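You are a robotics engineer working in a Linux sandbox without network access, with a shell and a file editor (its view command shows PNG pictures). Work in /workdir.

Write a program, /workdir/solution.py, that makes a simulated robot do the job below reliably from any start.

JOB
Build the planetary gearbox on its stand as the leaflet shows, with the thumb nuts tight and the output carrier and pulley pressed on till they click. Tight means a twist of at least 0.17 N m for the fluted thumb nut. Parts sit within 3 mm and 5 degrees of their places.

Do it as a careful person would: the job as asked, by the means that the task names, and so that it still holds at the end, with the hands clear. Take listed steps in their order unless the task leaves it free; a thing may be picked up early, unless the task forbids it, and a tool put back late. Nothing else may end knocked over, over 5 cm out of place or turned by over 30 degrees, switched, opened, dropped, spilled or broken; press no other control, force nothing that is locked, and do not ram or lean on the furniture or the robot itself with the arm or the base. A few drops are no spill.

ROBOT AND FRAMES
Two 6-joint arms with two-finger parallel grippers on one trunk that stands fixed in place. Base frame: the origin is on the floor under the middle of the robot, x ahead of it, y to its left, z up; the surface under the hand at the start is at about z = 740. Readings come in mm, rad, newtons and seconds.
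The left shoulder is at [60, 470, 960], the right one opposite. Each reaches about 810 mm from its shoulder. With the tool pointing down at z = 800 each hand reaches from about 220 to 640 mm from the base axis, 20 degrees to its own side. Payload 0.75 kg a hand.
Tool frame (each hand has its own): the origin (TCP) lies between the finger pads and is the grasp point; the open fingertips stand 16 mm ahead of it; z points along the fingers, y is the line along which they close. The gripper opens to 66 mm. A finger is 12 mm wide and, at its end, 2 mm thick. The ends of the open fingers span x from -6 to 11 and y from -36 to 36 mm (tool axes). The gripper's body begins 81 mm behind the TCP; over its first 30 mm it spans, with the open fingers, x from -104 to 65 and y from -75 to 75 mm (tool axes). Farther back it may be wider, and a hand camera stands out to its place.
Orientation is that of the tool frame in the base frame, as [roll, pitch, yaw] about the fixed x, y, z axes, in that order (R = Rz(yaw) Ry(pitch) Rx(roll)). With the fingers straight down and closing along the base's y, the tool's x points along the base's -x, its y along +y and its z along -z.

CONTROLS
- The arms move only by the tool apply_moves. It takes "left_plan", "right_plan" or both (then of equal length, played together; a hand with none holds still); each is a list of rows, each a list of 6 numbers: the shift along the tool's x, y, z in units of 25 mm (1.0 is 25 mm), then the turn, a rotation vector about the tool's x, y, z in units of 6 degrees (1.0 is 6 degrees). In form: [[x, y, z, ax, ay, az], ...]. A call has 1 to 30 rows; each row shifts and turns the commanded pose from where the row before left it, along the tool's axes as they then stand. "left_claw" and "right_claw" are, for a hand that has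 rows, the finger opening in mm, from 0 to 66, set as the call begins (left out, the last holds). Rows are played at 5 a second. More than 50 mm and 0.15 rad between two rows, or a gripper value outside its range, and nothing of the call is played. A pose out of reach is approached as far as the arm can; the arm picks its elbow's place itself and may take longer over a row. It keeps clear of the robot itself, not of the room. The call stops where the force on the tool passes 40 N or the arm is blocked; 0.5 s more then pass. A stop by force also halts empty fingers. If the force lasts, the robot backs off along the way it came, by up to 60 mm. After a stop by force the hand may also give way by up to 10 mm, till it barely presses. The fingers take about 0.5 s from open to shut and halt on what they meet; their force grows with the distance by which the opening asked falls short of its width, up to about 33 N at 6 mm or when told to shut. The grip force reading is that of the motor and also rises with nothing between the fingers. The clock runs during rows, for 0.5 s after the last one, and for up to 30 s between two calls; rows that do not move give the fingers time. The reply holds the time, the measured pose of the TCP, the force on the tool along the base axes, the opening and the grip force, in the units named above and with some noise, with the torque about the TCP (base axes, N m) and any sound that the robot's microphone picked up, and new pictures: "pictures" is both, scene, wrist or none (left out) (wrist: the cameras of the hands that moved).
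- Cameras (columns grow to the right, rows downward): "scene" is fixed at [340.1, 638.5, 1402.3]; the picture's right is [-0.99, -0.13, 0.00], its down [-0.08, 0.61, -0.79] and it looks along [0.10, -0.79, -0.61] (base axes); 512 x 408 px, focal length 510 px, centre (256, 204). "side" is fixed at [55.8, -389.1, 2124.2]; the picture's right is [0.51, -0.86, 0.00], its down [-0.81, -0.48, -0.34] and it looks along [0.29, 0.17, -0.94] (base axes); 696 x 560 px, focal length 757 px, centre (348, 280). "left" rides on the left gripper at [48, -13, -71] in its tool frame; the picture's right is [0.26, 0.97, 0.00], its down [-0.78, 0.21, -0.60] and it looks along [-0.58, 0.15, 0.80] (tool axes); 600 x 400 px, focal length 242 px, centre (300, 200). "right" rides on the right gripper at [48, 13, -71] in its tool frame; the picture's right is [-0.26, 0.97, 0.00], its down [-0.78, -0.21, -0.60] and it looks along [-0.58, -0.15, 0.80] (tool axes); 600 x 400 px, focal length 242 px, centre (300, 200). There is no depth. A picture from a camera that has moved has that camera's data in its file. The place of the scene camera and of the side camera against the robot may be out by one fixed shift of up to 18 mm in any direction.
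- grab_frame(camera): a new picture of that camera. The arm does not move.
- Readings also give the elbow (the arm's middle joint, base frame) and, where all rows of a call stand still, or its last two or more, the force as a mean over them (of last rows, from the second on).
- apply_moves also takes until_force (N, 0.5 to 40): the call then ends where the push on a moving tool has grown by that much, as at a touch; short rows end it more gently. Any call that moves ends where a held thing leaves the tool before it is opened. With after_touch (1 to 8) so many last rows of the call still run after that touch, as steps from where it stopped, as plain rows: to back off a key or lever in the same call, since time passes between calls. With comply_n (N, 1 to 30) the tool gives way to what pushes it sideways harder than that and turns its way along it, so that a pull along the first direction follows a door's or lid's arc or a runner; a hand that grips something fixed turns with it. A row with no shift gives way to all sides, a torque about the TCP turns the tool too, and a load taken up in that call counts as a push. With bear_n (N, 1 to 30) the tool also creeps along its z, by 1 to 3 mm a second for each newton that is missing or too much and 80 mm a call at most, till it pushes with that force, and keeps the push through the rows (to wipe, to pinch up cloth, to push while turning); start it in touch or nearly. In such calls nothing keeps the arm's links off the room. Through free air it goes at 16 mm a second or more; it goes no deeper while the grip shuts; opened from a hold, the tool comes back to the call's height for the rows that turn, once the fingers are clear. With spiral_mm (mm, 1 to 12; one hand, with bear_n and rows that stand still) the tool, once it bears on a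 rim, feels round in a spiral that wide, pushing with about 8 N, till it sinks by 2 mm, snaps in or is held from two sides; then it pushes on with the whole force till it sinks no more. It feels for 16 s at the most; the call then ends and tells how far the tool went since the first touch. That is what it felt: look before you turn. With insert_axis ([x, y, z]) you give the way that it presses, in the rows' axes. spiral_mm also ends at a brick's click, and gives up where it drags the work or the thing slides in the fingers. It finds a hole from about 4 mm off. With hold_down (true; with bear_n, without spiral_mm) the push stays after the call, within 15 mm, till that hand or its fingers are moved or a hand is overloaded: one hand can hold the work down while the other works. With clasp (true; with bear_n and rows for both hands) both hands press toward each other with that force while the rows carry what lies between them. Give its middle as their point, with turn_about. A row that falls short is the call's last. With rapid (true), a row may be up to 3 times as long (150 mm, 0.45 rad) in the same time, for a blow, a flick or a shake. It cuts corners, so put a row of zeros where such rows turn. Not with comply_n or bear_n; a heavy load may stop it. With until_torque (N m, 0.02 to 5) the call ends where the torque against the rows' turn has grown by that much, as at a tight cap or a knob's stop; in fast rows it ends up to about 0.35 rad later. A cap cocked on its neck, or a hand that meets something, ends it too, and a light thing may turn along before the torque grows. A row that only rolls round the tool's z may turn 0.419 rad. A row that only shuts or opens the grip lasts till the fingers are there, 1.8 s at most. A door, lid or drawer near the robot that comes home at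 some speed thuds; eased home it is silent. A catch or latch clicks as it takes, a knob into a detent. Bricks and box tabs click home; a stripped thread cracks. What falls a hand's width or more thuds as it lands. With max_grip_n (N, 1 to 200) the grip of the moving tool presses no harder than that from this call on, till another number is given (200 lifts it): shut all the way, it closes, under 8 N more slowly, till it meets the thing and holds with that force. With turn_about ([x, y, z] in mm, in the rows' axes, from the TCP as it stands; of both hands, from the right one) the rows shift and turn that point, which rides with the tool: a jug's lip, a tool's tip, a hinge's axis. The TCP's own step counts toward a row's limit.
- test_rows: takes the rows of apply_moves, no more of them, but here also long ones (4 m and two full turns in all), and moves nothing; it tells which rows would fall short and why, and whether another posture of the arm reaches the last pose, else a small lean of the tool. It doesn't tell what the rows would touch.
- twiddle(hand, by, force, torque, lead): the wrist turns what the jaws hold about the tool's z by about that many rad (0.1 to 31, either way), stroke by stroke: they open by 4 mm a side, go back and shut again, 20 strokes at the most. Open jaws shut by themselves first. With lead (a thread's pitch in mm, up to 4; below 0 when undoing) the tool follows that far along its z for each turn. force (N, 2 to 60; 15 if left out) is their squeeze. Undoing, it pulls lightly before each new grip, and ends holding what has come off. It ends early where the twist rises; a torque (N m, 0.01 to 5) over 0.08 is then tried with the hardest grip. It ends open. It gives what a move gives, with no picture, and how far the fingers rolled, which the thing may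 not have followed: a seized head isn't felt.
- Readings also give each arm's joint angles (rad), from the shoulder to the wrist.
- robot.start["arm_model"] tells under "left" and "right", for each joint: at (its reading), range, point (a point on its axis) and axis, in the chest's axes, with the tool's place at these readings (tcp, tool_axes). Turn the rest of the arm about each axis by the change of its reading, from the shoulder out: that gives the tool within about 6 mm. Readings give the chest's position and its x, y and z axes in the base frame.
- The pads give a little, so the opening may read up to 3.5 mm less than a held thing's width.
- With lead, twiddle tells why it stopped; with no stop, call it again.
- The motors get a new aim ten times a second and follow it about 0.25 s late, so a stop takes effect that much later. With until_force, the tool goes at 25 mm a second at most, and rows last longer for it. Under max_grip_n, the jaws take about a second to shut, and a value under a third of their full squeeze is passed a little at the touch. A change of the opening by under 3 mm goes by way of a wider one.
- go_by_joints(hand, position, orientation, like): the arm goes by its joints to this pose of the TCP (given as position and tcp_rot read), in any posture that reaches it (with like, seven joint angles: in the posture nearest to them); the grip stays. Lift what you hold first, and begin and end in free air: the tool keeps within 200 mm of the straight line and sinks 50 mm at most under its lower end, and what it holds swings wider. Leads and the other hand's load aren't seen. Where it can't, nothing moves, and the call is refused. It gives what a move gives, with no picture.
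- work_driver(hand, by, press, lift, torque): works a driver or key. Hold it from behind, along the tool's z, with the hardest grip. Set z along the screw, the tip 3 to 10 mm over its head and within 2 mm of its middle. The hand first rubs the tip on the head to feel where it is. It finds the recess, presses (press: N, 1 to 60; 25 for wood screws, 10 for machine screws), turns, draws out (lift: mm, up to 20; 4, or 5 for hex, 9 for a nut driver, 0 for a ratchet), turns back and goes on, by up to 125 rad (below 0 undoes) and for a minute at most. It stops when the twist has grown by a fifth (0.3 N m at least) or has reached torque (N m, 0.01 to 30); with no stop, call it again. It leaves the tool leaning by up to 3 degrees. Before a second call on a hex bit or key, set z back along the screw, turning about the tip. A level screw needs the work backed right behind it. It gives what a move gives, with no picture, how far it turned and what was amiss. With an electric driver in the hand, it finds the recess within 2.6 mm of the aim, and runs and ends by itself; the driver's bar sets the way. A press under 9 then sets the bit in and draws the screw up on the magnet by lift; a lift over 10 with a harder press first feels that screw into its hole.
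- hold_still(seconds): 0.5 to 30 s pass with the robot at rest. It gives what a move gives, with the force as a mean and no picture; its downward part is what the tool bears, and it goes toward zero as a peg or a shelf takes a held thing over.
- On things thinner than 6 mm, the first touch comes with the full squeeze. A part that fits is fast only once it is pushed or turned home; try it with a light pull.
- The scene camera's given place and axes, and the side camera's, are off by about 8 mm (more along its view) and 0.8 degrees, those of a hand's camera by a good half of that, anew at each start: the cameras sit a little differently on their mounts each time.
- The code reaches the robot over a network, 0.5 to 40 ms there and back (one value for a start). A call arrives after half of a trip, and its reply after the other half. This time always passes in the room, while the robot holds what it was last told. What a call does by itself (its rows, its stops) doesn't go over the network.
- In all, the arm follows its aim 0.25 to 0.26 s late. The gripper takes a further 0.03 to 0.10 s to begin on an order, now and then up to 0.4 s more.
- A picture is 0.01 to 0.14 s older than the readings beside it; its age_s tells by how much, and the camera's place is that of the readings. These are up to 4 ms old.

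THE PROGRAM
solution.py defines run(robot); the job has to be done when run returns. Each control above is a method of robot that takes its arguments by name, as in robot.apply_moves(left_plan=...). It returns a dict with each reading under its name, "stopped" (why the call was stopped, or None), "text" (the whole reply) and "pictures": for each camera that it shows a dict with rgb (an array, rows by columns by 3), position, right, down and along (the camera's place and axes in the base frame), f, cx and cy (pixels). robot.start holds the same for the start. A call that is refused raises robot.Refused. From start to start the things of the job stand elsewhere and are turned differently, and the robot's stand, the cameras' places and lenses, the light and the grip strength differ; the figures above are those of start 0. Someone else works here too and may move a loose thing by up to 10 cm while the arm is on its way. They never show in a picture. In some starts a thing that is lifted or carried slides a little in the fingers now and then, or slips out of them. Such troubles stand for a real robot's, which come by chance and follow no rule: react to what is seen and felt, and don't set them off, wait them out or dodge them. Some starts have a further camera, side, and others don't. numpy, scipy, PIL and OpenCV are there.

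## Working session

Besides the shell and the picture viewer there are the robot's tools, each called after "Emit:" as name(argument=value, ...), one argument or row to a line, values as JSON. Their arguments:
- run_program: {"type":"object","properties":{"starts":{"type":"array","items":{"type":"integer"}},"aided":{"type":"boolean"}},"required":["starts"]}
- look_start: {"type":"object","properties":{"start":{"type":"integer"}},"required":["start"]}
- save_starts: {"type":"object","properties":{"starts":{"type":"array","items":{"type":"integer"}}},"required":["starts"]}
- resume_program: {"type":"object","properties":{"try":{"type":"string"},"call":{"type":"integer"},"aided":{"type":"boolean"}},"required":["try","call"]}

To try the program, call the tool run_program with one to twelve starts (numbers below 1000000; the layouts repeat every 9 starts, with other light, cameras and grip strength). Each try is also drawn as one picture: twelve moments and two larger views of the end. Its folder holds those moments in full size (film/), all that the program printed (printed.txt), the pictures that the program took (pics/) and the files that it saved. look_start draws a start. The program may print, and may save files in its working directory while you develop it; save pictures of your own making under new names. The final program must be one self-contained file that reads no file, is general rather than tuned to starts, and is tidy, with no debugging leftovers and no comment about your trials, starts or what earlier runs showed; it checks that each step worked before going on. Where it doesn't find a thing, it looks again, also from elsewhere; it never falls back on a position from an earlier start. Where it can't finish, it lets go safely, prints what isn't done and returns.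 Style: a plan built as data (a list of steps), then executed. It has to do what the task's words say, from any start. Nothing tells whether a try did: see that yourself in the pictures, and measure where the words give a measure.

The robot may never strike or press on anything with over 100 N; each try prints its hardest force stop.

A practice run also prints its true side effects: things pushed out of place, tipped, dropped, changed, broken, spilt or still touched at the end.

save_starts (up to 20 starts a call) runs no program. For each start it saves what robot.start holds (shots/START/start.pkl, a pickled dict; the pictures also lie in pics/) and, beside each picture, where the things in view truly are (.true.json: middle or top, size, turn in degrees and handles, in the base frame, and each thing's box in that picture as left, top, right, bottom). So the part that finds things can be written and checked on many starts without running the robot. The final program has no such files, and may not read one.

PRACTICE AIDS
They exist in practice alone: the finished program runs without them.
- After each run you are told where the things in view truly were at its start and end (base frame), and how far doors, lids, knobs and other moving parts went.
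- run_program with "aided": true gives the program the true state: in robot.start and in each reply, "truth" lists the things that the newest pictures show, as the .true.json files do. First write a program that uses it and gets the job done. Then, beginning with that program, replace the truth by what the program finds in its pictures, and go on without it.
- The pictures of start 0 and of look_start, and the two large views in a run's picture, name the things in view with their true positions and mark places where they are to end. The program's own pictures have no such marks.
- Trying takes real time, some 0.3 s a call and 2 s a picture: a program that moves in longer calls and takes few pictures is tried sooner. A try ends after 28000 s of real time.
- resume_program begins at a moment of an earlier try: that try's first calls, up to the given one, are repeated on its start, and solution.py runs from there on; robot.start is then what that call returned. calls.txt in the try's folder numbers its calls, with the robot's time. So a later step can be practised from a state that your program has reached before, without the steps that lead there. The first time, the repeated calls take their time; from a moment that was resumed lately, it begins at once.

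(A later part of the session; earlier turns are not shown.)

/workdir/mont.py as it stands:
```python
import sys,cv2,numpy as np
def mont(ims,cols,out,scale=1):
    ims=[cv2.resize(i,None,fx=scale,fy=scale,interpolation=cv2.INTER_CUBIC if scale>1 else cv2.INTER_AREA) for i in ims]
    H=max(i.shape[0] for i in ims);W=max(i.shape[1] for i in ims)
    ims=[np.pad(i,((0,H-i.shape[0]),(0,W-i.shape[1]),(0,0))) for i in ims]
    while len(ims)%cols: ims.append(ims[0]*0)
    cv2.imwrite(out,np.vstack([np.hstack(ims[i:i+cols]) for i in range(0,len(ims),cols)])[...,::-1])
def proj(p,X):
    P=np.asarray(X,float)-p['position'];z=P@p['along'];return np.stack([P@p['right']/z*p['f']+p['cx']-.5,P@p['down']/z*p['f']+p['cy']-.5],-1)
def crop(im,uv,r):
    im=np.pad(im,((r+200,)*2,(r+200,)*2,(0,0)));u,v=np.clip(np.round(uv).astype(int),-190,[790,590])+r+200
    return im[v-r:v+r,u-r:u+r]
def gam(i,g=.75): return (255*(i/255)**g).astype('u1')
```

```bash
cd /workdir && cat src/50_arm.py src/60_map.py
```

```text
# ---------------------------------------------------------------- an arm

UPPER_ARM, ELBOW_OFFSET, FOREARM, HAND = np.hypot(300, 60), np.arctan2(60, 300), 300.0, 199.7
LOWEST = np.array([-3.0, -1.75, ELBOW_OFFSET + 0.26, -2.95, -1.75, -2.95])
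HIGHEST = np.array([3.0, 1.19, 3.0, 2.95, 2.1, 2.95])
STRAIGHT_WRIST = 0.2
SAG = np.array([0, -0.016, -0.002, 0, 0, 0])              # aim less joint angle, in the middle of the play
PLAY = np.array([0.0015, 0.014, 0.005, 0.002, 0.002, 0.002])
CRUISE = TABLE + 165                                      # the fingertips' height over everything on the table


def chain(q):
    """The tool pose as seen from the shoulder, and the axis and a point of each joint."""
    turret = rot_z(q[0])
    forearm = turret @ rot_y(q[1] + q[2])
    wrist = forearm @ rot_z(q[3])
    tool = wrist @ rot_y(q[4]) @ rot_z(q[5])
    elbow = UPPER_ARM * (turret @ rot_y(q[1] + ELBOW_OFFSET))[:, 2]
    centre = elbow + FOREARM * forearm[:, 2]
    axes = np.array([UP, turret[:, 1], turret[:, 1], forearm[:, 2], wrist[:, 1], tool[:, 2]])
    return frame(centre + HAND * tool[:, 2], tool), axes, np.array([0 * UP, 0 * UP, elbow, centre, centre, centre])


def joints_for(T):
    """The inverse of chain, with the elbow up and the forearm always rolled to the same side."""
    centre = T[:3, 3] - HAND * T[:3, 2]
    span = norm(centre)
    bend = np.arccos(np.clip((span ** 2 - UPPER_ARM ** 2 - FOREARM ** 2) / (2 * UPPER_ARM * FOREARM), -1, 1))
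    q0, q2 = np.arctan2(centre[1], centre[0]), bend + ELBOW_OFFSET
    q1 = np.arccos(centre[2] / span) - np.arctan2(FOREARM * np.sin(bend), UPPER_ARM + FOREARM * np.cos(bend)) - ELBOW_OFFSET
    M = (rot_z(q0) @ rot_y(q1 + q2)).T @ T[:3, :3]
    way = 1 if M[1, 2] > 0 else -1
    return np.array([q0, q1, q2, np.arctan2(way * M[1, 2], way * M[0, 2]), way * np.arccos(np.clip(M[2, 2], -1, 1)),
                     np.arctan2(way * M[2, 1], -way * M[2, 0])])


def jacobian(q, point=np.zeros(3)):
    """How a point of the tool shifts and turns (base axes) with each joint."""
    T, axes, places = chain(q)
    return np.r_[np.cross(axes, carry(T, point) - places).T, axes.T]


def to_spare(q):
    """How far each joint is from its limits, and the wrist from being straight."""
    spare = np.minimum(q - LOWEST, HIGHEST - q)
    spare[4] = min(spare[4], abs(q[4]) - STRAIGHT_WRIST)
    return spare


class Arm:
    """One arm: its readings, what it was last told, and how it truly differs from its readings."""
    # The spread of self.errors: joint offsets, droop of four joints, the shoulder's place, the camera's mount.
    SPREAD = np.r_[[0.04] * 6, [0.02] * 4, 2, 2, 4, [0.4] * 3, [0.003] * 3]

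    def __init__(self, robot, side):
        self.robot, self.side = robot, side
        self.signs = np.array([-1, 1, 1, -1, 1, -1]) if side == "left" else np.ones(6)
        self.shoulder = np.array(robot.start["chest position"]) + [60, 470 if side == "left" else -470, 0]
        self.errors, self.mount, self.play = np.zeros(len(self.SPREAD)), None, np.zeros(6)
        self.usual_share = 0.66         # of a part's edges, this hand's camera makes out so many
        self.read(robot.start)
        self.aim = self.q

    # ---- geometry

    def nominal(self, q):
        return shifted(chain(q)[0], self.shoulder)

    def bent(self, q, errors):
        """By how much the links stand off from the joint readings."""
        T, axes, places = chain(q)
        levers = np.cross(axes[1:5], carry(T, [0, 0, -100]) - places[1:5])[:, 2] / 1000
        return errors[:6] + np.r_[0, errors[6:10] * levers, 0]

    def tool(self, q=None, errors=None):
        q, errors = self.q if q is None else q, self.errors if errors is None else errors
        return shifted(self.nominal(q + self.bent(q, errors)), errors[10:13])

    def eye(self, errors=None):
        return self.mount @ from_twist((self.errors if errors is None else errors)[13:])

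    def solve(self, T):
        q = joints_for(shifted(T, -self.shoulder - self.errors[10:13]))
        return q - self.bent(q, self.errors)

    def bearing(self, point):
        return np.arctan2(point[1] - self.shoulder[1], point[0] - self.shoulder[0])

    # ---- talking to the robot

    def read(self, reply):
        get = lambda name: np.array(reply[f"{self.side}_{name}"], float)
        q = get("joint angles")[[0, 1, 3, 4, 5, 6]] * self.signs
        T, told = self.nominal(q), Rotation.from_euler("xyz", get("tcp_rot"))
        miss = np.r_[get("position") - T[:3, 3], (told * Rotation.from_matrix(T[:3, :3].T)).as_rotvec(), np.zeros(6)]
        weights = 1 / np.r_[[0.07] * 3, [0.0005] * 9]
        self.q = q + np.linalg.lstsq(np.r_[jacobian(q), np.eye(6)] * weights[:, None], miss * weights, rcond=None)[0]
        self.force = get("mean force" if f"{self.side}_mean force" in reply else "contact_force")
        self.torque, self.gap, self.reply = get("torque"), float(get("finger_gap")), reply

    def note_aim(self, aim):
        self.play = np.clip(self.play + (aim - self.aim) / PLAY, -1, 1)
        self.aim = aim

    def send(self, aims, pace=1.0, claw=None, **options):
        """Plays these joint aims as rows. Returns whether all of them were played."""
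        rows, last = [], self.aim
        for aim in aims:
            stride = to_twist(inv(self.nominal(last)) @ self.nominal(aim))
            count = int(max(norm(stride[:3]) / 40, norm(stride[3:]) / 0.12, abs(aim - last).max() / 0.2) / pace) + 1
            rows += list(np.linspace(last, aim, count + 1)[1:])
            last = aim
        if claw is not None:
            options[self.side + "_claw"] = float(np.clip(claw, 0, OPEN))
        for part in np.array_split(rows, (len(rows) + 29) // 30):
            poses = [self.nominal(q) for q in (self.aim, *part)]
            plan = [(to_twist(inv(a) @ b) / np.repeat([25, rad(6)], 3)).tolist() for a, b in zip(poses, poses[1:])]
            self.read(self.robot.apply_moves(**{self.side + "_plan": plan}, **options))
            for aim in part:
                self.note_aim(aim)
            if self.reply["stopped"] or "short" in self.reply["text"]:
                self.note_aim(self.q)
                return False
        return True

    def rest(self, rows=2, **options):
        return self.send([self.aim] * rows, **options)

    # ---- motion

    def follow(self, goals, sag=None, **options):
        """Goes through these joint angles, allowing for play, and for the sag that there is now unless one is given."""
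        sag = self.aim - self.q - PLAY * self.play if sag is None else sag
        aims, play = [], self.play
        for q, step in zip(goals, np.diff([self.q, *goals], axis=0)):
            play = np.clip(play + step / 0.002, -1, 1)
            aims.append(q + sag + PLAY * play)
        return self.send(aims, **options)

    def line(self, goal, step=25.0, **options):
        start = self.tool()
        turn, shift = to_twist(inv(start) @ goal)[3:], goal[:3, 3] - start[:3, 3]
        count = int(max(norm(shift) / step, norm(turn) / 0.1)) + 1
        return self.follow([self.solve(shifted(start @ from_twist(np.r_[0, 0, 0, turn * t]), shift * t))
                            for t in np.linspace(0, 1, count + 1)[1:]], **options)

    def travel(self, goal, **options):
        """Goes by the joints from one pose at cruising height to another, without dipping between them."""
        end = self.solve(goal)
        path = np.linspace(self.q, end, int(max(abs(end - self.q) / [0.06, 0.06, 0.1, 0.15, 0.1, 0.15])) + 2)[1:]
        if end[4] * self.q[4] < 0:
            ends = np.clip(np.array([self.q[4], end[4]]), -0.25, 0.25)
            done = np.interp(path[:, 4] * np.sign(end[4]), np.array([self.q[4], *ends, end[4]]) * np.sign(end[4]), [0, 0.5, 0.5, 1])
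            done[-1] = 1
            path[:, 3::2] = self.q[3::2] + done[:, None] * (end - self.q)[3::2]
        for q in path[:-1]:
            skin = carry(self.tool(q), np.vstack([both_fingers(FINGER_SKIN, self.gap), BODY_SKIN]))
            lowest = skin[skin[:, 2].argmin()]
            q[1] -= max(0, CRUISE - 5 - lowest[2]) / norm(lowest[:2] - self.shoulder[:2])
        return self.follow(path, SAG, **options)

    def nudge(self, shift, turn=np.zeros(3), point=TIP, **options):
        """One small move of a point of the tool, which leaves the sticky shoulder alone where that will do."""
        weights = 1 / np.array([0.15, 0.15, 0.6, 0.007, 0.007, 0.007])
        J, want = jacobian(self.q, point) * weights[:, None], np.r_[shift, turn] * weights

        def best(free):
            A = J * free
            dq = np.linalg.solve(A.T @ A + np.eye(6) / 0.05 ** 2, A.T @ want)
            return dq, norm(A @ dq - want)

        dq, _ = best(np.ones(6))
        if dq[1] * self.play[1] < 0.8 * abs(dq[1]):
            spared, miss = best(np.array([1, 0, 1, 1, 1, 1]))
            dq = spared if miss < 1.5 else dq
        way = np.sign(dq) * (abs(dq) > 0.0003)
        return self.send([self.aim + dq + 0.75 * PLAY * (way - self.play * abs(way))] * 2, **options)

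    def miss(self, goal, point=TIP):
        """The shift of the point and the turn that would bring the tool to the goal."""
        T = self.tool()
        return carry(goal, point) - carry(T, point), Rotation.from_matrix(goal[:3, :3] @ T[:3, :3].T).as_rotvec()

    def settle(self, goal, across=0.5, upward=1.0, point=TIP, tries=8):
        """Nudges the tool till it is this near to the goal."""
        for _ in range(tries):
            shift, turn = self.miss(goal, point)
            if norm(shift[:2]) < across and abs(shift[2]) < upward and norm(turn) < 0.02:
                return True
            self.nudge(0.85 * shift, 0.85 * turn, point)
        return False


# ---------------------------------------------------------------- the map: one Kalman filter over both arms and all things

SHAPES = make_shapes()
PICTURE_NOISE = variances(0.3, 0.3, 0.3, 0.0015, 0.0015, 0.0015)
FIT_NOISE = variances(0.08, 0.08, 0.15, 0.003, 0.003, 0.002)
NEW_FOUND = variances(60, 60, 0.05, 0.001, 0.001, 0.5)
GOOD_SHARE = 0.62                       # of a camera's usual share


class Thing:
    def __init__(self, kind, pose, slot):
        self.kind, self.shape, self.slot = kind, SHAPES[kind], slot
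        self.pose = pose                # in the world, or in the tool frame of its holder
        self.holder, self.built_in = None, kind == "stand"

    @property
    def world(self):
        return self.pose if self.holder is None else self.holder.tool() @ self.pose

    @property
    def place(self):
        return self.world[:3, 3]


class Map:
    def __init__(self, arms):
        size = len(Arm.SPREAD)
        self.arms, self.things, self.jitter = arms, [], np.zeros(6)
        self.slots = {arm.side: slice(6 + k * size, 6 + (k + 1) * size) for k, arm in enumerate(arms)}
        self.cov = variances(*np.ones(6), *np.tile(Arm.SPREAD, len(arms)))

    def all(self, kind):
        return [thing for thing in self.things if thing.kind == kind]

    def add(self, kind, pose, cov):
        size = len(self.cov)
        self.cov = np.pad(self.cov, (0, 6))
        self.things.append(Thing(kind, pose, slice(size, size + 6)))
        self.loosen(self.things[-1].slot, cov)
        return self.things[-1]

    def loosen(self, slot, cov):
        self.cov[slot], self.cov[:, slot] = 0, 0
        self.cov[slot, slot] = cov

    def put(self, thing, pose, cov, holder=None):
        thing.pose, thing.holder = pose, holder
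        self.loosen(thing.slot, cov)

    def doubt_everything(self):
        """Keeps the estimates as first guesses only, so that pictures can be weighed anew."""
        for slot in self.slots.values():
            self.loosen(slot, variances(*Arm.SPREAD))
        for thing in self.things:
            self.loosen(thing.slot, NEW_FOUND)

    def shake(self, thing, cov):
        self.cov[thing.slot, thing.slot] += cov

    def camera(self, view, errors=None):
        return view.arm.tool(view.q, errors) @ from_twist(self.jitter) @ view.arm.eye(errors)

    def begin(self, view):
        """Turns to a new picture."""
        self.jitter = np.zeros(6)
        self.loosen(slice(0, 6), PICTURE_NOISE)
        view.pose, errors = self.camera(view), view.arm.errors
        view.slopes = np.zeros((6, self.slots[self.arms[-1].side].stop))
        view.slopes[:, :6] = adjoint(inv(view.arm.eye()))
        view.slopes[:, self.slots[view.arm.side]] = np.stack(
            [to_twist(inv(view.pose) @ self.camera(view, errors + d)) for d in 1e-5 * np.eye(len(errors))], 1) / 1e-5

    def pose_in(self, view, thing):
        return view.pose @ inv(view.arm.eye()) @ thing.pose if thing.holder is view.arm else thing.world

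    def in_the_way(self, view, T, shape, but=None):
        """The things that may hide some of a shape at T."""
        eye, found = view.pose[:3, 3], []
        ray = T[:3, 3] - eye
        for other in self.things:
            pose = self.pose_in(view, other)
            middle = carry(pose, [0, 0, other.shape.top / 2]) - eye
            nearest = ray * np.clip(middle @ ray / (ray @ ray), 0, 1)
            if other is not but and norm(middle - nearest) < shape.radius + other.shape.radius + other.shape.top / 2:
                found.append((other.shape, pose))
        return found

    def in_view(self, view, thing):
        local = carry(inv(view.pose) @ self.pose_in(view, thing), [0, 0, thing.shape.top / 2])
        return 20 < local[2] < 330 and view.inside(view.pixels(local), -0.5 * view.f * thing.shape.radius / local[2])

    def doubt(self, view, T):
        """How unsure the camera's pose is, as a covariance of motions in the frame T."""
        H = adjoint(inv(T) @ view.pose) @ view.slopes
        return H @ self.cov[:H.shape[1], :H.shape[1]] @ H.T

    def sight(self, view, thing, near=False):
        """Looks for the thing where it is expected, and learns from it. Returns the Fit, with .good set."""
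        T = self.pose_in(view, thing)
        H = np.zeros((6, len(self.cov)))
        H[:, :view.slopes.shape[1]] = -adjoint(inv(T) @ view.pose) @ view.slopes
        if thing.holder is view.arm:
            H[:, :self.slots[view.arm.side].stop - 6] = 0
        H[:, thing.slot] = np.eye(6)
        S = H @ self.cov @ H.T + FIT_NOISE
        turns = int(min(2 * np.sqrt(S[5, 5]), thing.shape.period / 2) / 0.13) * (not near)
        guesses = [np.r_[np.zeros(5), 0.13 * k] for k in range(-turns, turns + 1)]
        fit = match(view, thing.shape, T, S, self.in_the_way(view, T, thing.shape, thing), guesses, 4 if near else 45)
        if fit is None:
            return None
        fit.good = fit.share > GOOD_SHARE * view.arm.usual_share and fit.count > 20 and fit.surprise < 6
        if fit.good:
            view.arm.usual_share += 0.03 * (fit.share - view.arm.usual_share)
            gain = self.cov @ H.T @ np.linalg.inv(S)
            self.cov = self.cov - gain @ (S - np.linalg.inv(np.linalg.inv(S) + fit.information)) @ gain.T
            self.cov = (self.cov + self.cov.T) / 2
            change = gain @ fit.twist
            self.jitter = self.jitter + change[:6]
            for arm in self.arms:
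                arm.errors = arm.errors + change[self.slots[arm.side]]
            for other in self.things:
                other.pose = other.pose @ from_twist(change[other.slot])
            view.pose = self.camera(view)
        return fit
```

```bash
cd /workdir && cat src/65_finding.py src/70_planner.py src/80_scout.py
```

```text
# ---------------------------------------------------------------- finding things by colour and outline

# Log ratios of red to green and of green to blue, less those of the table.
COLOURS = {"table": (0, 0), "grey": (-0.11, -0.27), "blue": (-0.42, -0.7), "green": (-0.5, 0.15),
           "orange": (0.38, 0.22), "red": (0.62, -0.14), "yellow": (0.05, 0.46)}
COLOUR_OF = {"ring": "blue", "bridge": "green", "planet": "orange", "collar": "red", "sun": "yellow"}
TELLTALES = {"nut": (("yellow", "orange"), 0.008), "collar": (("red",), 0.15)}      # colours, and their least share
COUNTS = {kind: {"planet": 4, "nut": 3}.get(kind, 1) for kind in SHAPES}


def colour_code(kind):
    return list(COLOURS).index(COLOUR_OF.get(kind, "grey"))


def disc_kernel(radius):
    return cv2.getStructuringElement(cv2.MORPH_ELLIPSE, (2 * radius + 1,) * 2)


def filled(mask):
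    """The mask with its cracks closed and its holes filled."""
    mask = cv2.morphologyEx(mask.astype(np.uint8), cv2.MORPH_CLOSE, disc_kernel(2))
    return cv2.drawContours(mask, cv2.findContours(mask, cv2.RETR_EXTERNAL, cv2.CHAIN_APPROX_SIMPLE)[0], -1, 1, cv2.FILLED)


class Ground:
    """A picture laid out on the table's plane, as a grid of colour codes: 0 for the table, -1 where unseen."""
    STEP, CELLS = 1.25, 480

    def __init__(self, view):
        self.eye = view.pose[:3, 3]
        self.corner = self.eye[:2] - self.STEP * self.CELLS / 2
        points = self.points(np.moveaxis(np.indices((self.CELLS,) * 2), 0, -1))
        coarse = points[1::3, 1::3]
        seen = view.clear(coarse.reshape(-1, 3)).reshape(coarse.shape[:2]) & (norm(coarse - self.eye) < 1.65 * (self.eye[2] - TABLE))
        seen = cv2.erode(np.kron(seen, np.ones((3, 3), np.uint8)), disc_kernel(3)) > 0
        logs = np.log(cv2.GaussianBlur(view.sample(view.rgb, view.project(points)).astype(np.float32), (0, 0), 0.8) + 4)
        tint, light = -np.diff(logs, axis=-1), logs.mean(-1)
        self.codes = np.full(seen.shape, -1)
        if seen.sum() < 500:
            return
        usual = np.median(tint[seen], axis=0)
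        plain = (seen & (norm(tint - usual) < 0.1)).astype(np.float32)
        weight = cv2.blur(plain, (61, 61))[..., None]
        tint -= (cv2.blur(tint * plain[..., None], (61, 61)) + 0.02 * usual) / (weight + 0.02)
        self.codes[seen] = norm(tint[seen][:, None] - np.array(list(COLOURS.values()))).argmin(1)
        self.codes[seen & (self.codes == 0) & (light < np.median(light[seen]) - 0.9)] = 1

    def points(self, cells):
        xy = self.corner + self.STEP * np.asarray(cells, float)
        return np.concatenate([xy, np.full(xy.shape[:-1] + (1,), TABLE)], -1)

    def cover(self, shape, T):
        """The cells that a shape at T hides."""
        p = carry(T, shape.cloud[::2])
        xy = self.eye[:2] + (p[:, :2] - self.eye[:2]) * ((self.eye[2] - TABLE) / np.maximum(self.eye[2] - p[:, 2:], 10))
        cells = np.round((xy - self.corner) / self.STEP).astype(int)
        mask = np.zeros(self.codes.shape, np.uint8)
        mask[tuple(cells[((cells >= 0) & (cells < self.CELLS)).all(1)].T)] = 1
        return filled(mask) > 0

    def gone(self, thing, covered):
        """Whether a thing that wasn't made out is really away: its place is bare, or in plain sight."""
        cover = self.cover(thing.shape, thing.world)
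        codes = self.codes[cover & ~covered]
        seen, steep = (codes >= 0).sum(), norm(thing.place[:2] - self.eye[:2]) < 0.6 * (self.eye[2] - TABLE)
        return seen > 0.9 * cover.sum() and steep or seen > 0.4 * cover.sum() and (codes == 0).sum() > 0.7 * seen

    def chart(self, clutter, known):
        """Enters what this picture shows of bare table (0) and of unknown things (1) in the terrain's grid."""
        marks = cv2.morphologyEx(((self.codes > 0) & ~known).astype(np.uint8), cv2.MORPH_OPEN, disc_kernel(3)) + np.uint8(1)
        marks[(self.codes < 0) | known] = 0
        offset = self.corner - Terrain.CORNER
        marks = cv2.warpAffine(marks, np.array([[self.STEP, 0, offset[1]], [0, self.STEP, offset[0]]]), clutter.shape[::-1],
                               flags=cv2.INTER_NEAREST)
        clutter[marks > 0] = marks[marks > 0] - 1

    def blobs(self, known):
        """The patches of one colour outside the known cells, largest first, each with its code."""
        found = []
        for family in (("grey",), ("blue",), ("green",), ("orange", "red"), ("yellow",)):
            codes = [list(COLOURS).index(name) for name in family]
            mask = cv2.morphologyEx(filled(np.isin(self.codes, codes) & ~known), cv2.MORPH_OPEN, disc_kernel(2))
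            count, labels, stats, _ = cv2.connectedComponentsWithStats(mask)
            found += [(stats[k, 4], codes, labels == k) for k in range(1, count) if 60 < stats[k, 4] < 22000]
        return [blob[1:] for blob in sorted(found, key=lambda blob: -blob[0])]

    def overlap(self, blob, cover):
        cover = cover & (self.codes >= 0)
        return (blob & cover).sum() / max((blob | cover).sum(), 1)

    def lay(self, shape, blob, stance_):
        """The shape's pose, in this stance and at each of some yaws, that centres its cover on the blob."""
        middle = self.points(np.argwhere(blob).mean(0))
        yaws = np.arange(0, shape.period - 0.01, min(rad(15), shape.period / 3)) if shape.period else [0.0]
        for yaw in yaws:
            T = upright(*middle, yaw) @ stance_
            for _ in range(2):
                cells = np.argwhere(self.cover(shape, T))
                if len(cells):
                    T = shifted(T, 0.9 * (middle - self.points(cells.mean(0))))
            yield self.overlap(blob, self.cover(shape, T)), T


def recognise(world, view, ground, blob, kinds):
    """The kind and pose of the part that fills a blob, or None."""
    best_score, best = 0, None
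    grown = [cv2.dilate(blob.astype(np.uint8), disc_kernel(r)) > 0 for r in (4, 10)]
    around_it = ground.codes[grown[1] & ~grown[0]]
    if (around_it == 0).sum() < 0.35 * (around_it >= 0).sum():
        return None
    for kind in kinds:
        shape, (names, least) = SHAPES[kind], TELLTALES.get(kind, ((), 0))
        if np.isin(ground.codes[blob], [list(COLOURS).index(name) for name in names]).mean() < least:
            continue
        if not 0.4 < blob.sum() * ground.STEP ** 2 / (0.36 * len(shape.relief)) < 4.5:
            continue
        for overlap, T in sorted(ground.lay(shape, blob, np.eye(4)), key=lambda laid: -laid[0])[:4]:
            if overlap < 0.45:
                break
            doubt = variances(3, 3, 0.05, 0.001, 0.001, 0.12) + world.doubt(view, T)
            fit = match(view, shape, T, doubt, world.in_the_way(view, T, shape), farthest=8)
            if fit is not None and fit.share > 0.78 * view.arm.usual_share and fit.count > 25:
                overlap = ground.overlap(blob, ground.cover(shape, fit.pose))
                if overlap > 0.55 and fit.share + 0.5 * overlap > best_score:
                    best_score, best = fit.share + 0.5 * overlap, (kind, upright(*fit.pose[:2, 3], TABLE, yaw_of(fit.pose)))
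    return best


# ---------------------------------------------------------------- choosing arm, grip and stance

HEADINGS = rad(np.arange(0, 360, 5))
LEANS = rad([30, 34, 38, 42, 46])
PINCH = {"motor": (46.0, 4.8), "ring": (16.5, 9.4), "carrier": (20.0, 6.8), "sun": (14.0, 14.6), "planet": (14.0, 14.6),
         "output": (32.0, 9.9), "bridge": (30.0, 35.6), "nut": (8.5, 23.0), "bearing": (4.8, 25.5),
         "collar": (4.0, 16.8), "pulley": (6.0, 28.0)}          # the height of the tips on the part, and its width there
RELEASE = 5.0                                                   # by so much the fingers open to let go


def pinches(kind, heading):
    """Where the tips may pinch a part, for a heading in the part's frame, and its width there."""
    height, width = PINCH[kind]
    if kind == "ring":
        return [(rot_z(heading) @ [3.0, side * 39.4, height], width) for side in (1, -1)]
    if kind == "carrier":
        behind = np.pi / 2 * (np.floor(heading / (np.pi / 2) + 0.01) + np.array([2, 3]))
        return [(rot_z(a) @ [PIN_CIRCLE, 0, height], width) for a in behind]
    return [(height * UP, width)]


class Terrain:
    """The height of the things on the table, widened by several margins."""
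    CORNER, SIZE, MARGINS = np.array([230, -750]), (770, 1300), (0, 1, 2, 3, 4, 6, 8)

    def __init__(self, points, clutter):
        """Clutter (1, where 0 is bare table) is taken to rise from its edge as steeply as a leaning card."""
        depth = cv2.distanceTransform((clutter != 0).astype(np.uint8), cv2.DIST_L2, 3)
        heights = np.where(clutter == 1, TABLE + np.minimum(18 + 1.6 * depth, 250), TABLE - 2).astype(np.float32)
        heights[0] = TABLE - 2
        np.maximum.at(heights, self.cells(points), points[:, 2])
        self.grown = [cv2.dilate(heights, disc_kernel(m)) for m in self.MARGINS]

    def cells(self, points):
        return tuple(np.clip(np.round(points[:, :2] - self.CORNER).astype(int), 0, np.array(self.SIZE) - 1).T)

    def clearance(self, T, gap):
        """How far the gripper at T could move sideways before it met something; negative where it is in the way."""
        skin = np.vstack([both_fingers(FINGER_SKIN, gap), BODY_SKIN])
        points = carry(T, skin)
        low, cells = points[:, 2] - np.minimum(0.06 * norm(skin[:, ::2] - TIP[::2]), 7), self.cells(points)
        room = -5
        for margin, heights in zip(self.MARGINS, self.grown):
            if (low < heights[cells]).any():
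                break
            room = margin
        return room


def at_cruise(T):
    return shifted(T, UP * (CRUISE - carry(T, TIP)[2]))


def rating(arm, T, gaps, terrain):
    """How good a tool pose is, and the best of these openings: its clearance, less something for an awkward posture."""
    spare = np.minimum(to_spare(arm.solve(T)), to_spare(arm.solve(at_cruise(T))))
    tip, heading, _ = stance(T)
    skew = abs(wrap(heading - arm.bearing(tip)))
    if spare.min() < 0 or skew > rad(100):
        return -np.inf, gaps[0]
    awkward = np.maximum(0, 1 - spare / [0.1, 0.1, 0.45, 0.2, 0.25, 0.2]) @ [2, 2, 3, 2, 4, 2] + 0.6 * skew
    room, gap = max((terrain.clearance(T, gap), -gap) for gap in gaps)
    return (4 * np.sqrt(room) - awkward if room > 0 else -np.inf), -gap


class Way:
    """How to take a part: the arm, the tool's pose in the part's frame, the width there and the opening to come with."""

    def __init__(self, arm, hold, width, gap):
        self.arm, self.hold, self.width, self.gap = arm, hold, width, gap


def choose_way(arms, thing, seat, terrain):
    """The best Way to take the thing from where it lies to its seat, or None."""
    period = thing.shape.period if thing.kind != "nut" else 0
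    classes = max(1, round(period / HEADINGS[1]))
    best_score, best = -np.inf, None
    for arm in arms:
        for lean in LEANS:
            takes, puts = {}, {}
            for k, heading in enumerate(HEADINGS):
                for n, (point, width) in enumerate(pinches(thing.kind, heading)):
                    hold, key = leaning(point, heading, lean), (k % classes, n)
                    score, gap = rating(arm, thing.world @ hold, [min(width + more, OPEN) for more in (17, 12, 8)], terrain)
                    takes[key] = max(takes.get(key, (-np.inf,)), (score, k, Way(arm, hold, width, gap)))
                    puts[key] = max(puts.get(key, -np.inf), rating(arm, seat @ hold, [width + RELEASE], terrain)[0])
            for key, (take, _, way) in takes.items():
                score = min(take, puts[key]) + 0.3 * max(take, puts[key]) - 3 * abs(lean - rad(36))
                if score > best_score:
                    best_score, best, way.score = score, way, score
    return best


# ---------------------------------------------------------------- looking about

VIEWPOINTS = [(x, y) for y in (-40, -180, -320, -460, 70, 210) for x in (290, 420, 550)]
PARKING = {"left": (330, 340), "right": (300, -420)}


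class Unfinished(Exception):
    """The job can't go on."""


class Scout:
    """Keeps the map of the table up to date with the hands' cameras."""

    def __init__(self, robot):
        self.arms = [Arm(robot, side) for side in ("left", "right")]
        self.map, self.clutter = Map(self.arms), np.full(Terrain.SIZE, -1, np.int8)
        self.wanted, self.last_seen, self.view = ["stand"], {}, None

    @property
    def stand(self):
        return self.map.all("stand")[0]

    def missing(self):
        return [kind for kind in self.wanted if len(self.map.all(kind)) < COUNTS[kind]]

    def terrain(self, but=None):
        return Terrain(np.vstack([carry(t.world, t.shape.relief) for t in self.map.things if t is not but]), self.clutter)

    def look(self, arm, scan=False):
        """Takes a picture and learns from it. Returns the things that were made out in it."""
        arm.rest(pictures="wrist")
        self.view = View(arm)
        if arm.mount is None:
            arm.mount, _ = find_mount(self.view)
        return self.study(self.view, scan)

    def study(self, view, scan=False, near=False):
        """A scan also forgets what has gone, and takes in what is new."""
        self.map.begin(view)
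        things = sorted(self.map.things, key=lambda t: (not t.built_in, t.holder is None, -t.shape.radius))
        fits = {t: self.map.sight(view, t, near) for t in things if self.map.in_view(view, t)}
        seen = {t for t, fit in fits.items() if fit is not None and fit.good}
        say("look", view.arm.side, *(f"{t.kind[:3]}{'*' * bool(t.holder)}:{f.share:.2f}/{f.surprise:.1f}" for t, f in fits.items() if f), "jit", F(self.map.jitter[:3]))  # dev
        if scan:
            self.scan(view, seen, [t for t in fits if t not in seen and not t.built_in and t.holder is None])
        return seen

    def scan(self, view, seen, doubtful):
        ground = Ground(view)

        def covered(things):
            cells = np.zeros(ground.codes.shape, bool)
            for t in things:
                cells |= ground.cover(t.shape, t.world)
            return cv2.dilate(cells.astype(np.uint8), disc_kernel(2)) > 0

        for thing in doubtful:
            if ground.gone(thing, covered(t for t in self.map.things if t is not thing and (t in seen or t.holder))):
                self.forget(thing)
        for codes, blob in ground.blobs(covered(self.map.things)) if self.missing() else ():
            kinds = [kind for kind in SHAPES if colour_code(kind) in codes]
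            found = recognise(self.map, view, ground, blob, kinds) if set(kinds) & set(self.missing()) else None
            if found and found[0] in self.missing():
                kind, pose = found
                for twin in self.map.all(kind):
                    if twin not in seen and not twin.built_in and twin.holder is None and norm(twin.place - pose[:3, 3]) < 28:
                        self.forget(twin)
                thing = self.map.add(kind, pose, NEW_FOUND)
                fit = self.map.sight(view, thing, near=True)
                say("found", kind, F(thing.place), F(deg(yaw_of(thing.pose))), fit and round(fit.share, 2))  # dev
                if fit is not None and fit.good:
                    seen.add(thing)
                else:
                    self.map.things.remove(thing)
        ground.chart(self.clutter, cv2.dilate(covered(self.map.things).astype(np.uint8), disc_kernel(3)) > 0)

    def forget(self, thing):
        say("forget", thing.kind, F(thing.place))  # dev
        self.map.things.remove(thing)
        self.last_seen[thing.kind] = thing.place[:2]

    def over(self, arm, spot, side=0):
        """A good pose for the hand at cruising height over a spot, or None. Side 0 faces ahead, side 1 faces away."""
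        tip = np.r_[spot, CRUISE]
        headings = sorted(arm.bearing(tip) + rad(np.array([-42, -27, 27, 42])), key=abs, reverse=bool(side))
        poses = [leaning(tip, heading, rad(42)) for heading in headings]
        return next((T for T in poses if to_spare(arm.solve(T)).min() > 0.08), None)

    def go(self, arm, goal, **options):
        """Takes a hand to a pose at cruising height, with the other hand out of its way."""
        other = self.arms[arm is self.arms[0]]
        if norm(stance(other.tool())[0][:2] - PARKING[other.side]) > 40:
            other.travel(self.over(other, PARKING[other.side]))
        ok = arm.travel(goal, **options)
        if not ok: say("TRAVEL", arm.reply["text"][:200])  # dev
        return ok

    def search(self, done, promise):
        """Looks from the most promising viewpoint and the next, and then from their other side, till done."""
        for side in (0, 1):
            spots = list(VIEWPOINTS)
            while spots and not done():
                spots.sort(key=promise)
                spot = spots.pop()
                arm = self.arms[spot[1] < 30]
                pose = self.over(arm, spot, side)
                if pose is not None:
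                    self.go(arm, pose, claw=OPEN)
                    self.look(arm, scan=True)
        return done()

    def unseen(self, spot):
        """How much of the table ahead of a viewpoint has not been seen yet."""
        x, y = np.array(spot) - Terrain.CORNER
        return (self.clutter[x:x + 210, y - 110:y + 110] < 0).sum()

    def survey(self):
        """Finds the stand, learns from several pictures of it how each arm is bent, and then finds the parts."""
        if not self.search(lambda: not self.missing(), lambda spot: -norm(np.subtract(spot, (420, 0)))):
            raise Unfinished("the stand was not found")
        views = []
        for arm, way in zip(self.arms[::-1], (-1, 1)):
            for back, aside, side in ((150, 10, 0), (60, 60, 0), (60, 60, 1), (130, 90, 1)):
                pose = self.over(arm, self.stand.place[:2] + [-back, way * aside], side)
                if pose is not None:
                    self.go(arm, pose)
                    self.look(arm)
                    views.append(self.view)
        for _ in range(2):
            self.map.doubt_everything()
            for view in views:
                self.study(view, near=True)
        self.wanted, self.clutter[:] = list(COUNTS), -1
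        for view in views:
            self.study(view, scan=True)
        self.search(lambda: not self.missing(), self.unseen)

    def find(self, kind):
        """The loose part of this kind that lies nearest to the stand."""
        loose = lambda: [t for t in self.map.all(kind) if not t.built_in]
        last = self.last_seen.get(kind, self.stand.place[:2])
        if not self.search(loose, lambda spot: -norm(np.add(spot, (70, 0)) - last)):
            raise Unfinished(f"the {kind} was not found")
        return min(loose(), key=lambda t: norm(t.place - self.stand.place))
```

```bash
cd /workdir && cat x/dev_head.py x/seq.py dev.py notes.sh py; cat /tmp/t1.py
```

```text
import pickle, base64
NAMES={"bare stepper motor":'motor',"ring gear housing":'ring',"pinned planet carrier":'carrier',"sun gear":'sun',"planet gear":'planet',"output carrier":'output',"bearing bridge":'bridge',"fluted thumb nut":'nut',"sealed bearing":'bearing',"spacer collar":'collar',"belt pulley":'pulley'}
def F(v,n=1): return ' '.join(f'{x:.{n}f}' for x in np.ravel(v))
NOTES=[];REC=[]
def say(*a): NOTES.append(f'[{REC[0].n if REC else 0}] '+' '.join(str(x) for x in a))
class Rec:
    def __init__(s,r): s.r=r;s.start=r.start;s.n=0;s.log=[];s.Refused=r.Refused;REC[:]=[s]
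    def __getattr__(s,k):
        f=getattr(s.r,k)
        def g(**kw):
            o=f(**kw);s.n+=1;s.log.append((k,kw,{a:({c:{x:y for x,y in p.items() if x!='rgb'} for c,p in b.items()} if a=='pictures' else b) for a,b in o.items()}));return o
        return g
def get_state(job):
    m=job.map
    return dict(cov=m.cov,arms=[{k:v for k,v in a.__dict__.items() if k not in('robot','reply')} for a in job.arms],
        things=[(t.kind,t.pose,t.slot,t.holder and t.holder.side,{k:v for k,v in t.__dict__.items() if k not in('kind','shape','slot','pose','holder')}) for t in m.things],
        n=REC[0].n,clutter=cv2.imencode('.png',(job.clutter+1).astype('u1'))[1].tobytes(),last=job.last_seen,jitter=m.jitter,step=getattr(job,'step',0))
def set_state(job,st):
    for a,d in zip(job.arms,st['arms']): a.__dict__.update(d)
    for k,T,slot,h,d in st['things']:
        t=Thing(k,T,slot);t.__dict__.update(d);t.holder=h and job.arms[h=='right'];job.map.things.append(t)
    job.map.cov=st['cov'];job.map.jitter=st['jitter'];job.last_seen=st['last'];job.step=st['step'];job.wanted=list(COUNTS)
    job.clutter=cv2.imdecode(np.frombuffer(st['clutter'],'u1'),0).astype('i1')-1
    if REC: REC[0].n=st['n']
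def mark(job,name):
    st=get_state(job);st['cov']=st['cov'].astype('f8');pickle.dump(st,open(f'state_{name}.pkl','wb'));say('MARK',name)
def truth(arm,thing):
    for t in sorted(arm.reply.get('truth',[]),key=lambda t:norm(np.array(t['centre'])-thing.place)):
        if NAMES.get(t['name'])==thing.kind: return f"truth {t['centre']} yaw {t['yaw']} tilt {t.get('tilt')}"
    return ''
def dev_run(robot,make,main):
    robot=Rec(robot);job=make(robot)
    try:
        if STATE: set_state(job,pickle.loads(base64.b64decode(STATE)))
        main(job)
    except Exception:
        import traceback;say(traceback.format_exc()[-900:]);print('CRASH')
    finally:
        open('notes.txt','w').write('\n'.join(NOTES)+'\n')
        pickle.dump(robot.log,open('log.pkl','wb'))
SEATZ=dict(motor=5.8,ring=43.9,carrier=48.7,sun=53.6,planet=53.6,output=72.2,bridge=64.8,nut=90.6,bearing=94.7,collar=102.6,pulley=109.9)
ENTRY=dict(motor=15.7,ring=101,carrier=67.1,sun=67.1,planet=79.1,output=79.1,bridge=102,nut=101,bearing=121.8,collar=121.8,pulley=121.8)
class Job(Scout):
    def rel(self,arm,goal):
        s,t=arm.miss(goal);return 'miss '+F(s)+' | '+F(deg(t))+' F '+F(arm.force)+' gap '+F(arm.gap)
    def pick(self,thing,seat):
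        way=choose_way(self.arms,thing,seat,self.terrain());arm=way.arm
        goal=lambda:thing.world@way.hold
        say('PICK',thing.kind,arm.side,F(deg(stance(goal())[1:])),way.gap,F(way.score))
        self.go(arm,at_cruise(goal()),claw=way.gap)
        if thing not in self.look(arm,True): return False
        arm.line(shifted(goal(),UP*(thing.shape.top-PINCH[thing.kind][0]+14)))
        if thing not in self.look(arm,True): arm.line(at_cruise(arm.tool()));return False
        arm.line(shifted(goal(),UP*3),step=8);say(self.rel(arm,goal()))
        if thing not in self.look(arm,True): arm.line(at_cruise(arm.tool()));return False
        arm.settle(goal(),0.7,0.8);say(self.rel(arm,goal()))
        before=inv(arm.tool())@thing.world
        arm.rest(4,claw=0);say('closed',self.rel(arm,goal()))
        pinch=carry(before,carry(way.hold,TIP));before=shifted(before,[0,-pinch[1],0])
        self.map.put(thing,before,variances(1,1,1,.04,.04,.06),arm)
        arm.line(shifted(arm.tool(),UP*30),step=10);self.look(arm)
        say('in hand change',F(to_twist(inv(before)@thing.pose)[:3]),F(deg(to_twist(inv(before)@thing.pose)[3:])),'gap',arm.gap,F(thing.place),truth(arm,thing))
        arm.line(at_cruise(arm.tool()))
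        return True
    def aim_for(self,thing,seat,width):
        arm=thing.holder;ter=self.terrain(thing)
        period=thing.shape.period if thing.shape.period and thing.kind!='nut' else rad(5)
        options=[seat@upright(0,0,0,a) for a in np.arange(0,2*np.pi-.01,period)]
        return max(options,key=lambda S:rating(arm,S@inv(thing.pose),[width+RELEASE],ter)[0])
    def hover(self,thing,seat_fn,width,above=4):
        arm=thing.holder
        turn=inv(seat_fn())@self.aim_for(thing,shifted(seat_fn(),UP*3.5*(thing.kind=='bearing')),width);turn[2,3]=0
        goal=lambda z:shifted(seat_fn()@turn,UP*(z-SEATZ[thing.kind]))@inv(thing.pose)@inv(from_twist(self.map.jitter))
        e=ENTRY[thing.kind];p=lambda:thing.pose[:3,3]
        if stance(arm.tool())[0][2]>CRUISE-15 and norm(thing.place[:2]-seat_fn()[:2,3])>10:
            self.go(arm,at_cruise(goal(e)));self.map.shake(thing,variances(.5,.5,.5,.02,.02,.02));self.look(arm)
            arm.line(goal(max(e,70 if thing.kind=='motor' else 0)+14));self.look(arm)
            arm.line(goal(e+above+3),step=8);self.look(arm)
            arm.settle(goal(e+above),.5,1.5,point=p());self.look(arm);say(self.where(thing,seat_fn()@turn),truth(arm,thing))
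        return goal,turn
    def where(self,thing,seat):
        v=to_twist(inv(levelled(seat))@thing.holder.tool()@from_twist(self.map.jitter)@thing.pose) if thing.holder else to_twist(inv(seat)@thing.pose)
        a=thing.holder
        return 'off '+F(v[:3])+' | '+F(deg(v[3:]))+(' F '+F(a.force)+' gap '+F(a.gap) if a else '')
def seats(job,kind,i):
    S=job.stand.pose;m=job.map
    one=lambda k:[t for t in m.all(k) if t.built_in][0].pose
    at=lambda T,yaw,xy=(0,0):upright(*carry(T,(*xy,0))[:2],TABLE+SEATZ[kind],yaw)
    y0=yaw_of(S)
    if kind in('motor','ring'): return at(S,y0)
    if kind=='carrier': return at(one('motor'),y0)
    if kind=='bridge': return at(S,y0)
    if kind=='nut': return at(S,y0,50*np.array([np.cos(i*2*np.pi/3),np.sin(i*2*np.pi/3)]))
    C=one('carrier');phi=wrap(yaw_of(C)-y0,np.pi/2);C=C@upright(0,0,0,y0+phi-yaw_of(C));r=wrap(yaw_of(one('ring'))-y0,rad(10))
    if kind=='sun': return at(one('motor'),y0+4*phi-3*r)
    if kind=='planet': return at(C,y0+rad(15)-2*phi+3*r,24*np.array([np.cos(i*np.pi/2),np.sin(i*np.pi/2)]))
    if kind=='output': return at(C,y0+phi)
    return at(one('output'),y0)
def lower(job,t,goal,seat,floor=0):
    arm=t.holder;p=t.pose[:3,3];e=ENTRY[t.kind]-SEATZ[t.kind];free=None
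    for k in range(70):
        s,r=arm.miss(goal(SEATZ[t.kind]),p);h=-s[2]
        if h<floor+.7: return True
        step=2 if h>e-3 else min(3,h-floor+.5)
        w=.6 if h>e-1 else .3
        s=s*w;s[2]=-step;arm.nudge(s,r*w,p);say(job.where(t,seat),*[l for l in arm.reply['text'].split('\n') if 'sound' in l or 'hear' in l])
        if k<3: free=arm.force[2] if free is None else max(free,arm.force[2])
        elif arm.force[2]>free+5: return h<floor+2
    return False
def release(job,t,width,seat):
    arm=t.holder
    arm.rest(4,claw=width+RELEASE);job.map.put(t,seat,variances(.7,.7,1.5,.02,.02,.06));t.built_in=True
    for o in job.map.things:
        if o.built_in and o.kind!='stand': job.map.shake(o,variances(.2,.2,.1,.002,.002,.04))
    arm.line(shifted(arm.tool(),UP*25),step=8);job.look(arm);say('PLACED',t.kind,job.where(t,seat),truth(arm,t))
    arm.line(at_cruise(arm.tool()))
STEPS=[('motor',0),('ring',0),('carrier',0),('sun',0)]+[('planet',i) for i in range(4)]+[('output',0),('bridge',0)]+[('nut',i) for i in range(3)]+[('bearing',0),('collar',0),('pulley',0)]
def main(job):
    if not STATE: job.survey();mark(job,'survey')
    for kind,i in STEPS:
        if sum(t.built_in for t in job.map.all(kind))>i: continue
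        seat=lambda:seats(job,kind,i);floor=3.5*(kind=='bearing')
        t=next((t for t in job.map.all(kind) if t.holder),None)
        for _ in range(4):
            if t is None or t.holder is None:
                t=job.find(kind);job.pick(t,shifted(seat(),UP*floor))
        mark(job,f'{kind}{i}_picked')
        goal,turn=job.hover(t,seat,PINCH[kind][1]);mark(job,f'{kind}{i}_hover')
        if not lower(job,t,goal,seat()@turn,floor):
            job.look(t.holder);say('BLOCKED',job.where(t,seat()@turn),truth(t.holder,t));mark(job,f'{kind}{i}_blocked');return
        release(job,t,PINCH[kind][1],seat()@turn);mark(job,f'{kind}{i}_done')
def run(robot): dev_run(robot,Job,main)
import glob,pickle,os,sys,time
_src=''.join(open(f).read() for f in sorted(glob.glob('/workdir/src/*.py'))+['/workdir/x/dev_head.py'])
open('/tmp/all.py','w').write(_src)
exec(compile(_src,'/tmp/all.py','exec'))
np.set_printoptions(suppress=True,linewidth=200,precision=2)
from mont import mont,gam
def overlay(view,P,sc=3,box=None,col=(255,0,255),flip=False,pad=12,g=.7):
    uv=view.project(P)
    if box is None: box=np.r_[np.maximum(uv.min(0)-pad,0),uv.max(0)+pad].astype(int)
    im=cv2.resize(gam(view.rgb[box[1]:box[3],box[0]:box[2]],g),None,fx=sc,fy=sc,interpolation=2)
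    for u,v in ((uv-box[:2]+.5)*sc-.5): cv2.circle(im,(int(round(u)),int(round(v))),0 if sc<4 else 1,col,-1)
    return np.ascontiguousarray(im[::-1,::-1]) if flip else im
def fitsize(im,s):
    k=s/max(im.shape[:2]);return cv2.resize(im,None,fx=k,fy=k,interpolation=cv2.INTER_AREA if k<1 else 2)
class Fake:
    def __init__(s,start): s.start=start
NAMES={"bare stepper motor":'motor',"ring gear housing":'ring',"pinned planet carrier":'carrier',"sun gear":'sun',"planet gear":'planet',"output carrier":'output',"bearing bridge":'bridge',"fluted thumb nut":'nut',"sealed bearing":'bearing',"spacer collar":'collar',"belt pulley":'pulley'}
def true_parts(s):
    import truth;out=[]
    for t in truth.truth(s%9):
        if t['name'] not in NAMES: continue
        k=NAMES[t['name']];a=rad(t['yaw']+90*(k in('ring','bridge')));c=np.array(t['centre'][:2])-{'ring':6.7,'bridge':12.5}.get(k,0)*np.array([np.cos(a),np.sin(a)])
        out.append((k,upright(*c,TABLE,a)))
    return out
def load_survey(s,run='01[24]'):
    st,L=pickle.load(open(glob.glob(f'runs/{run}_start{s}/log.pkl')[-1],'rb'))
    arms={h:Arm(Fake(st),h) for h in('left','right')};V=[]
    for h,r in L: arms[h].read(r);V.append(View(arms[h]))
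    return arms,V
def load_job(run,name,make=None):
    d=sorted(glob.glob(f'runs/{run}*'))[-1];st=pickle.load(open(f'{d}/state_{name}.pkl','rb'));L=pickle.load(open(f'{d}/log.pkl','rb'))
    job=(make or globals().get('Builder',Scout))(Fake(L[0][2]));set_state(job,st)
    return job,L
#!/bin/bash
# notes.sh [run] : the notes of the newest (or given) run
d=$(ls -d /workdir/runs/${1}* | tail -1); echo $d; cat $d/notes.txt
#!/bin/bash
cd /workdir; PYTHONPATH=$PYTHONPATH:/workdir exec python3 "$@"
from dev import *
SEATZ=dict(motor=5.8,ring=43.9,carrier=48.7,sun=53.6,planet=53.6,output=72.2,bridge=64.8,nut=90.6,bearing=98.2,collar=102.6,pulley=109.9)
for s in range(9):
    st=pickle.load(open(f'shots/{s}/start.pkl','rb'));arms=[Arm(Fake(st),h) for h in('left','right')]
    things,_,_=pickle.load(open(f'/tmp/cal{s}.pkl','rb'))
    m=Map(arms)
    for k,T in things: m.add(k,T)
    S=m.all('stand')[0].pose
    out=[];t0=time.time()
    for k in SEATZ:
        for i,t in enumerate(m.all(k)):
            xy={'planet':24*np.array([np.cos(i*np.pi/2),np.sin(i*np.pi/2)]),'nut':50*np.array([np.cos(i*2*np.pi/3),np.sin(i*2*np.pi/3)])}.get(k,(0,0))
            seat=S@upright(*xy,SEATZ[k])
            ter=Terrain(np.vstack([carry(o.world,o.shape.relief) for o in m.things]))
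            w=choose_way(arms,t,seat,ter)
            if w is None: out.append(f'{k}:NONE')
            else:
                T=t.world@w.hold;tip,h,l=stance(T)
                out.append(f"{k[:3]}:{w.arm.side[0]}{w.score:.0f}/l{deg(l):.0f}/s{deg(wrap(h-w.arm.bearing(tip))):.0f}/c{ter.clearance(T,w.gap)}")
            t.pose=seat
    print(s,round(time.time()-t0),' '.join(out))
```

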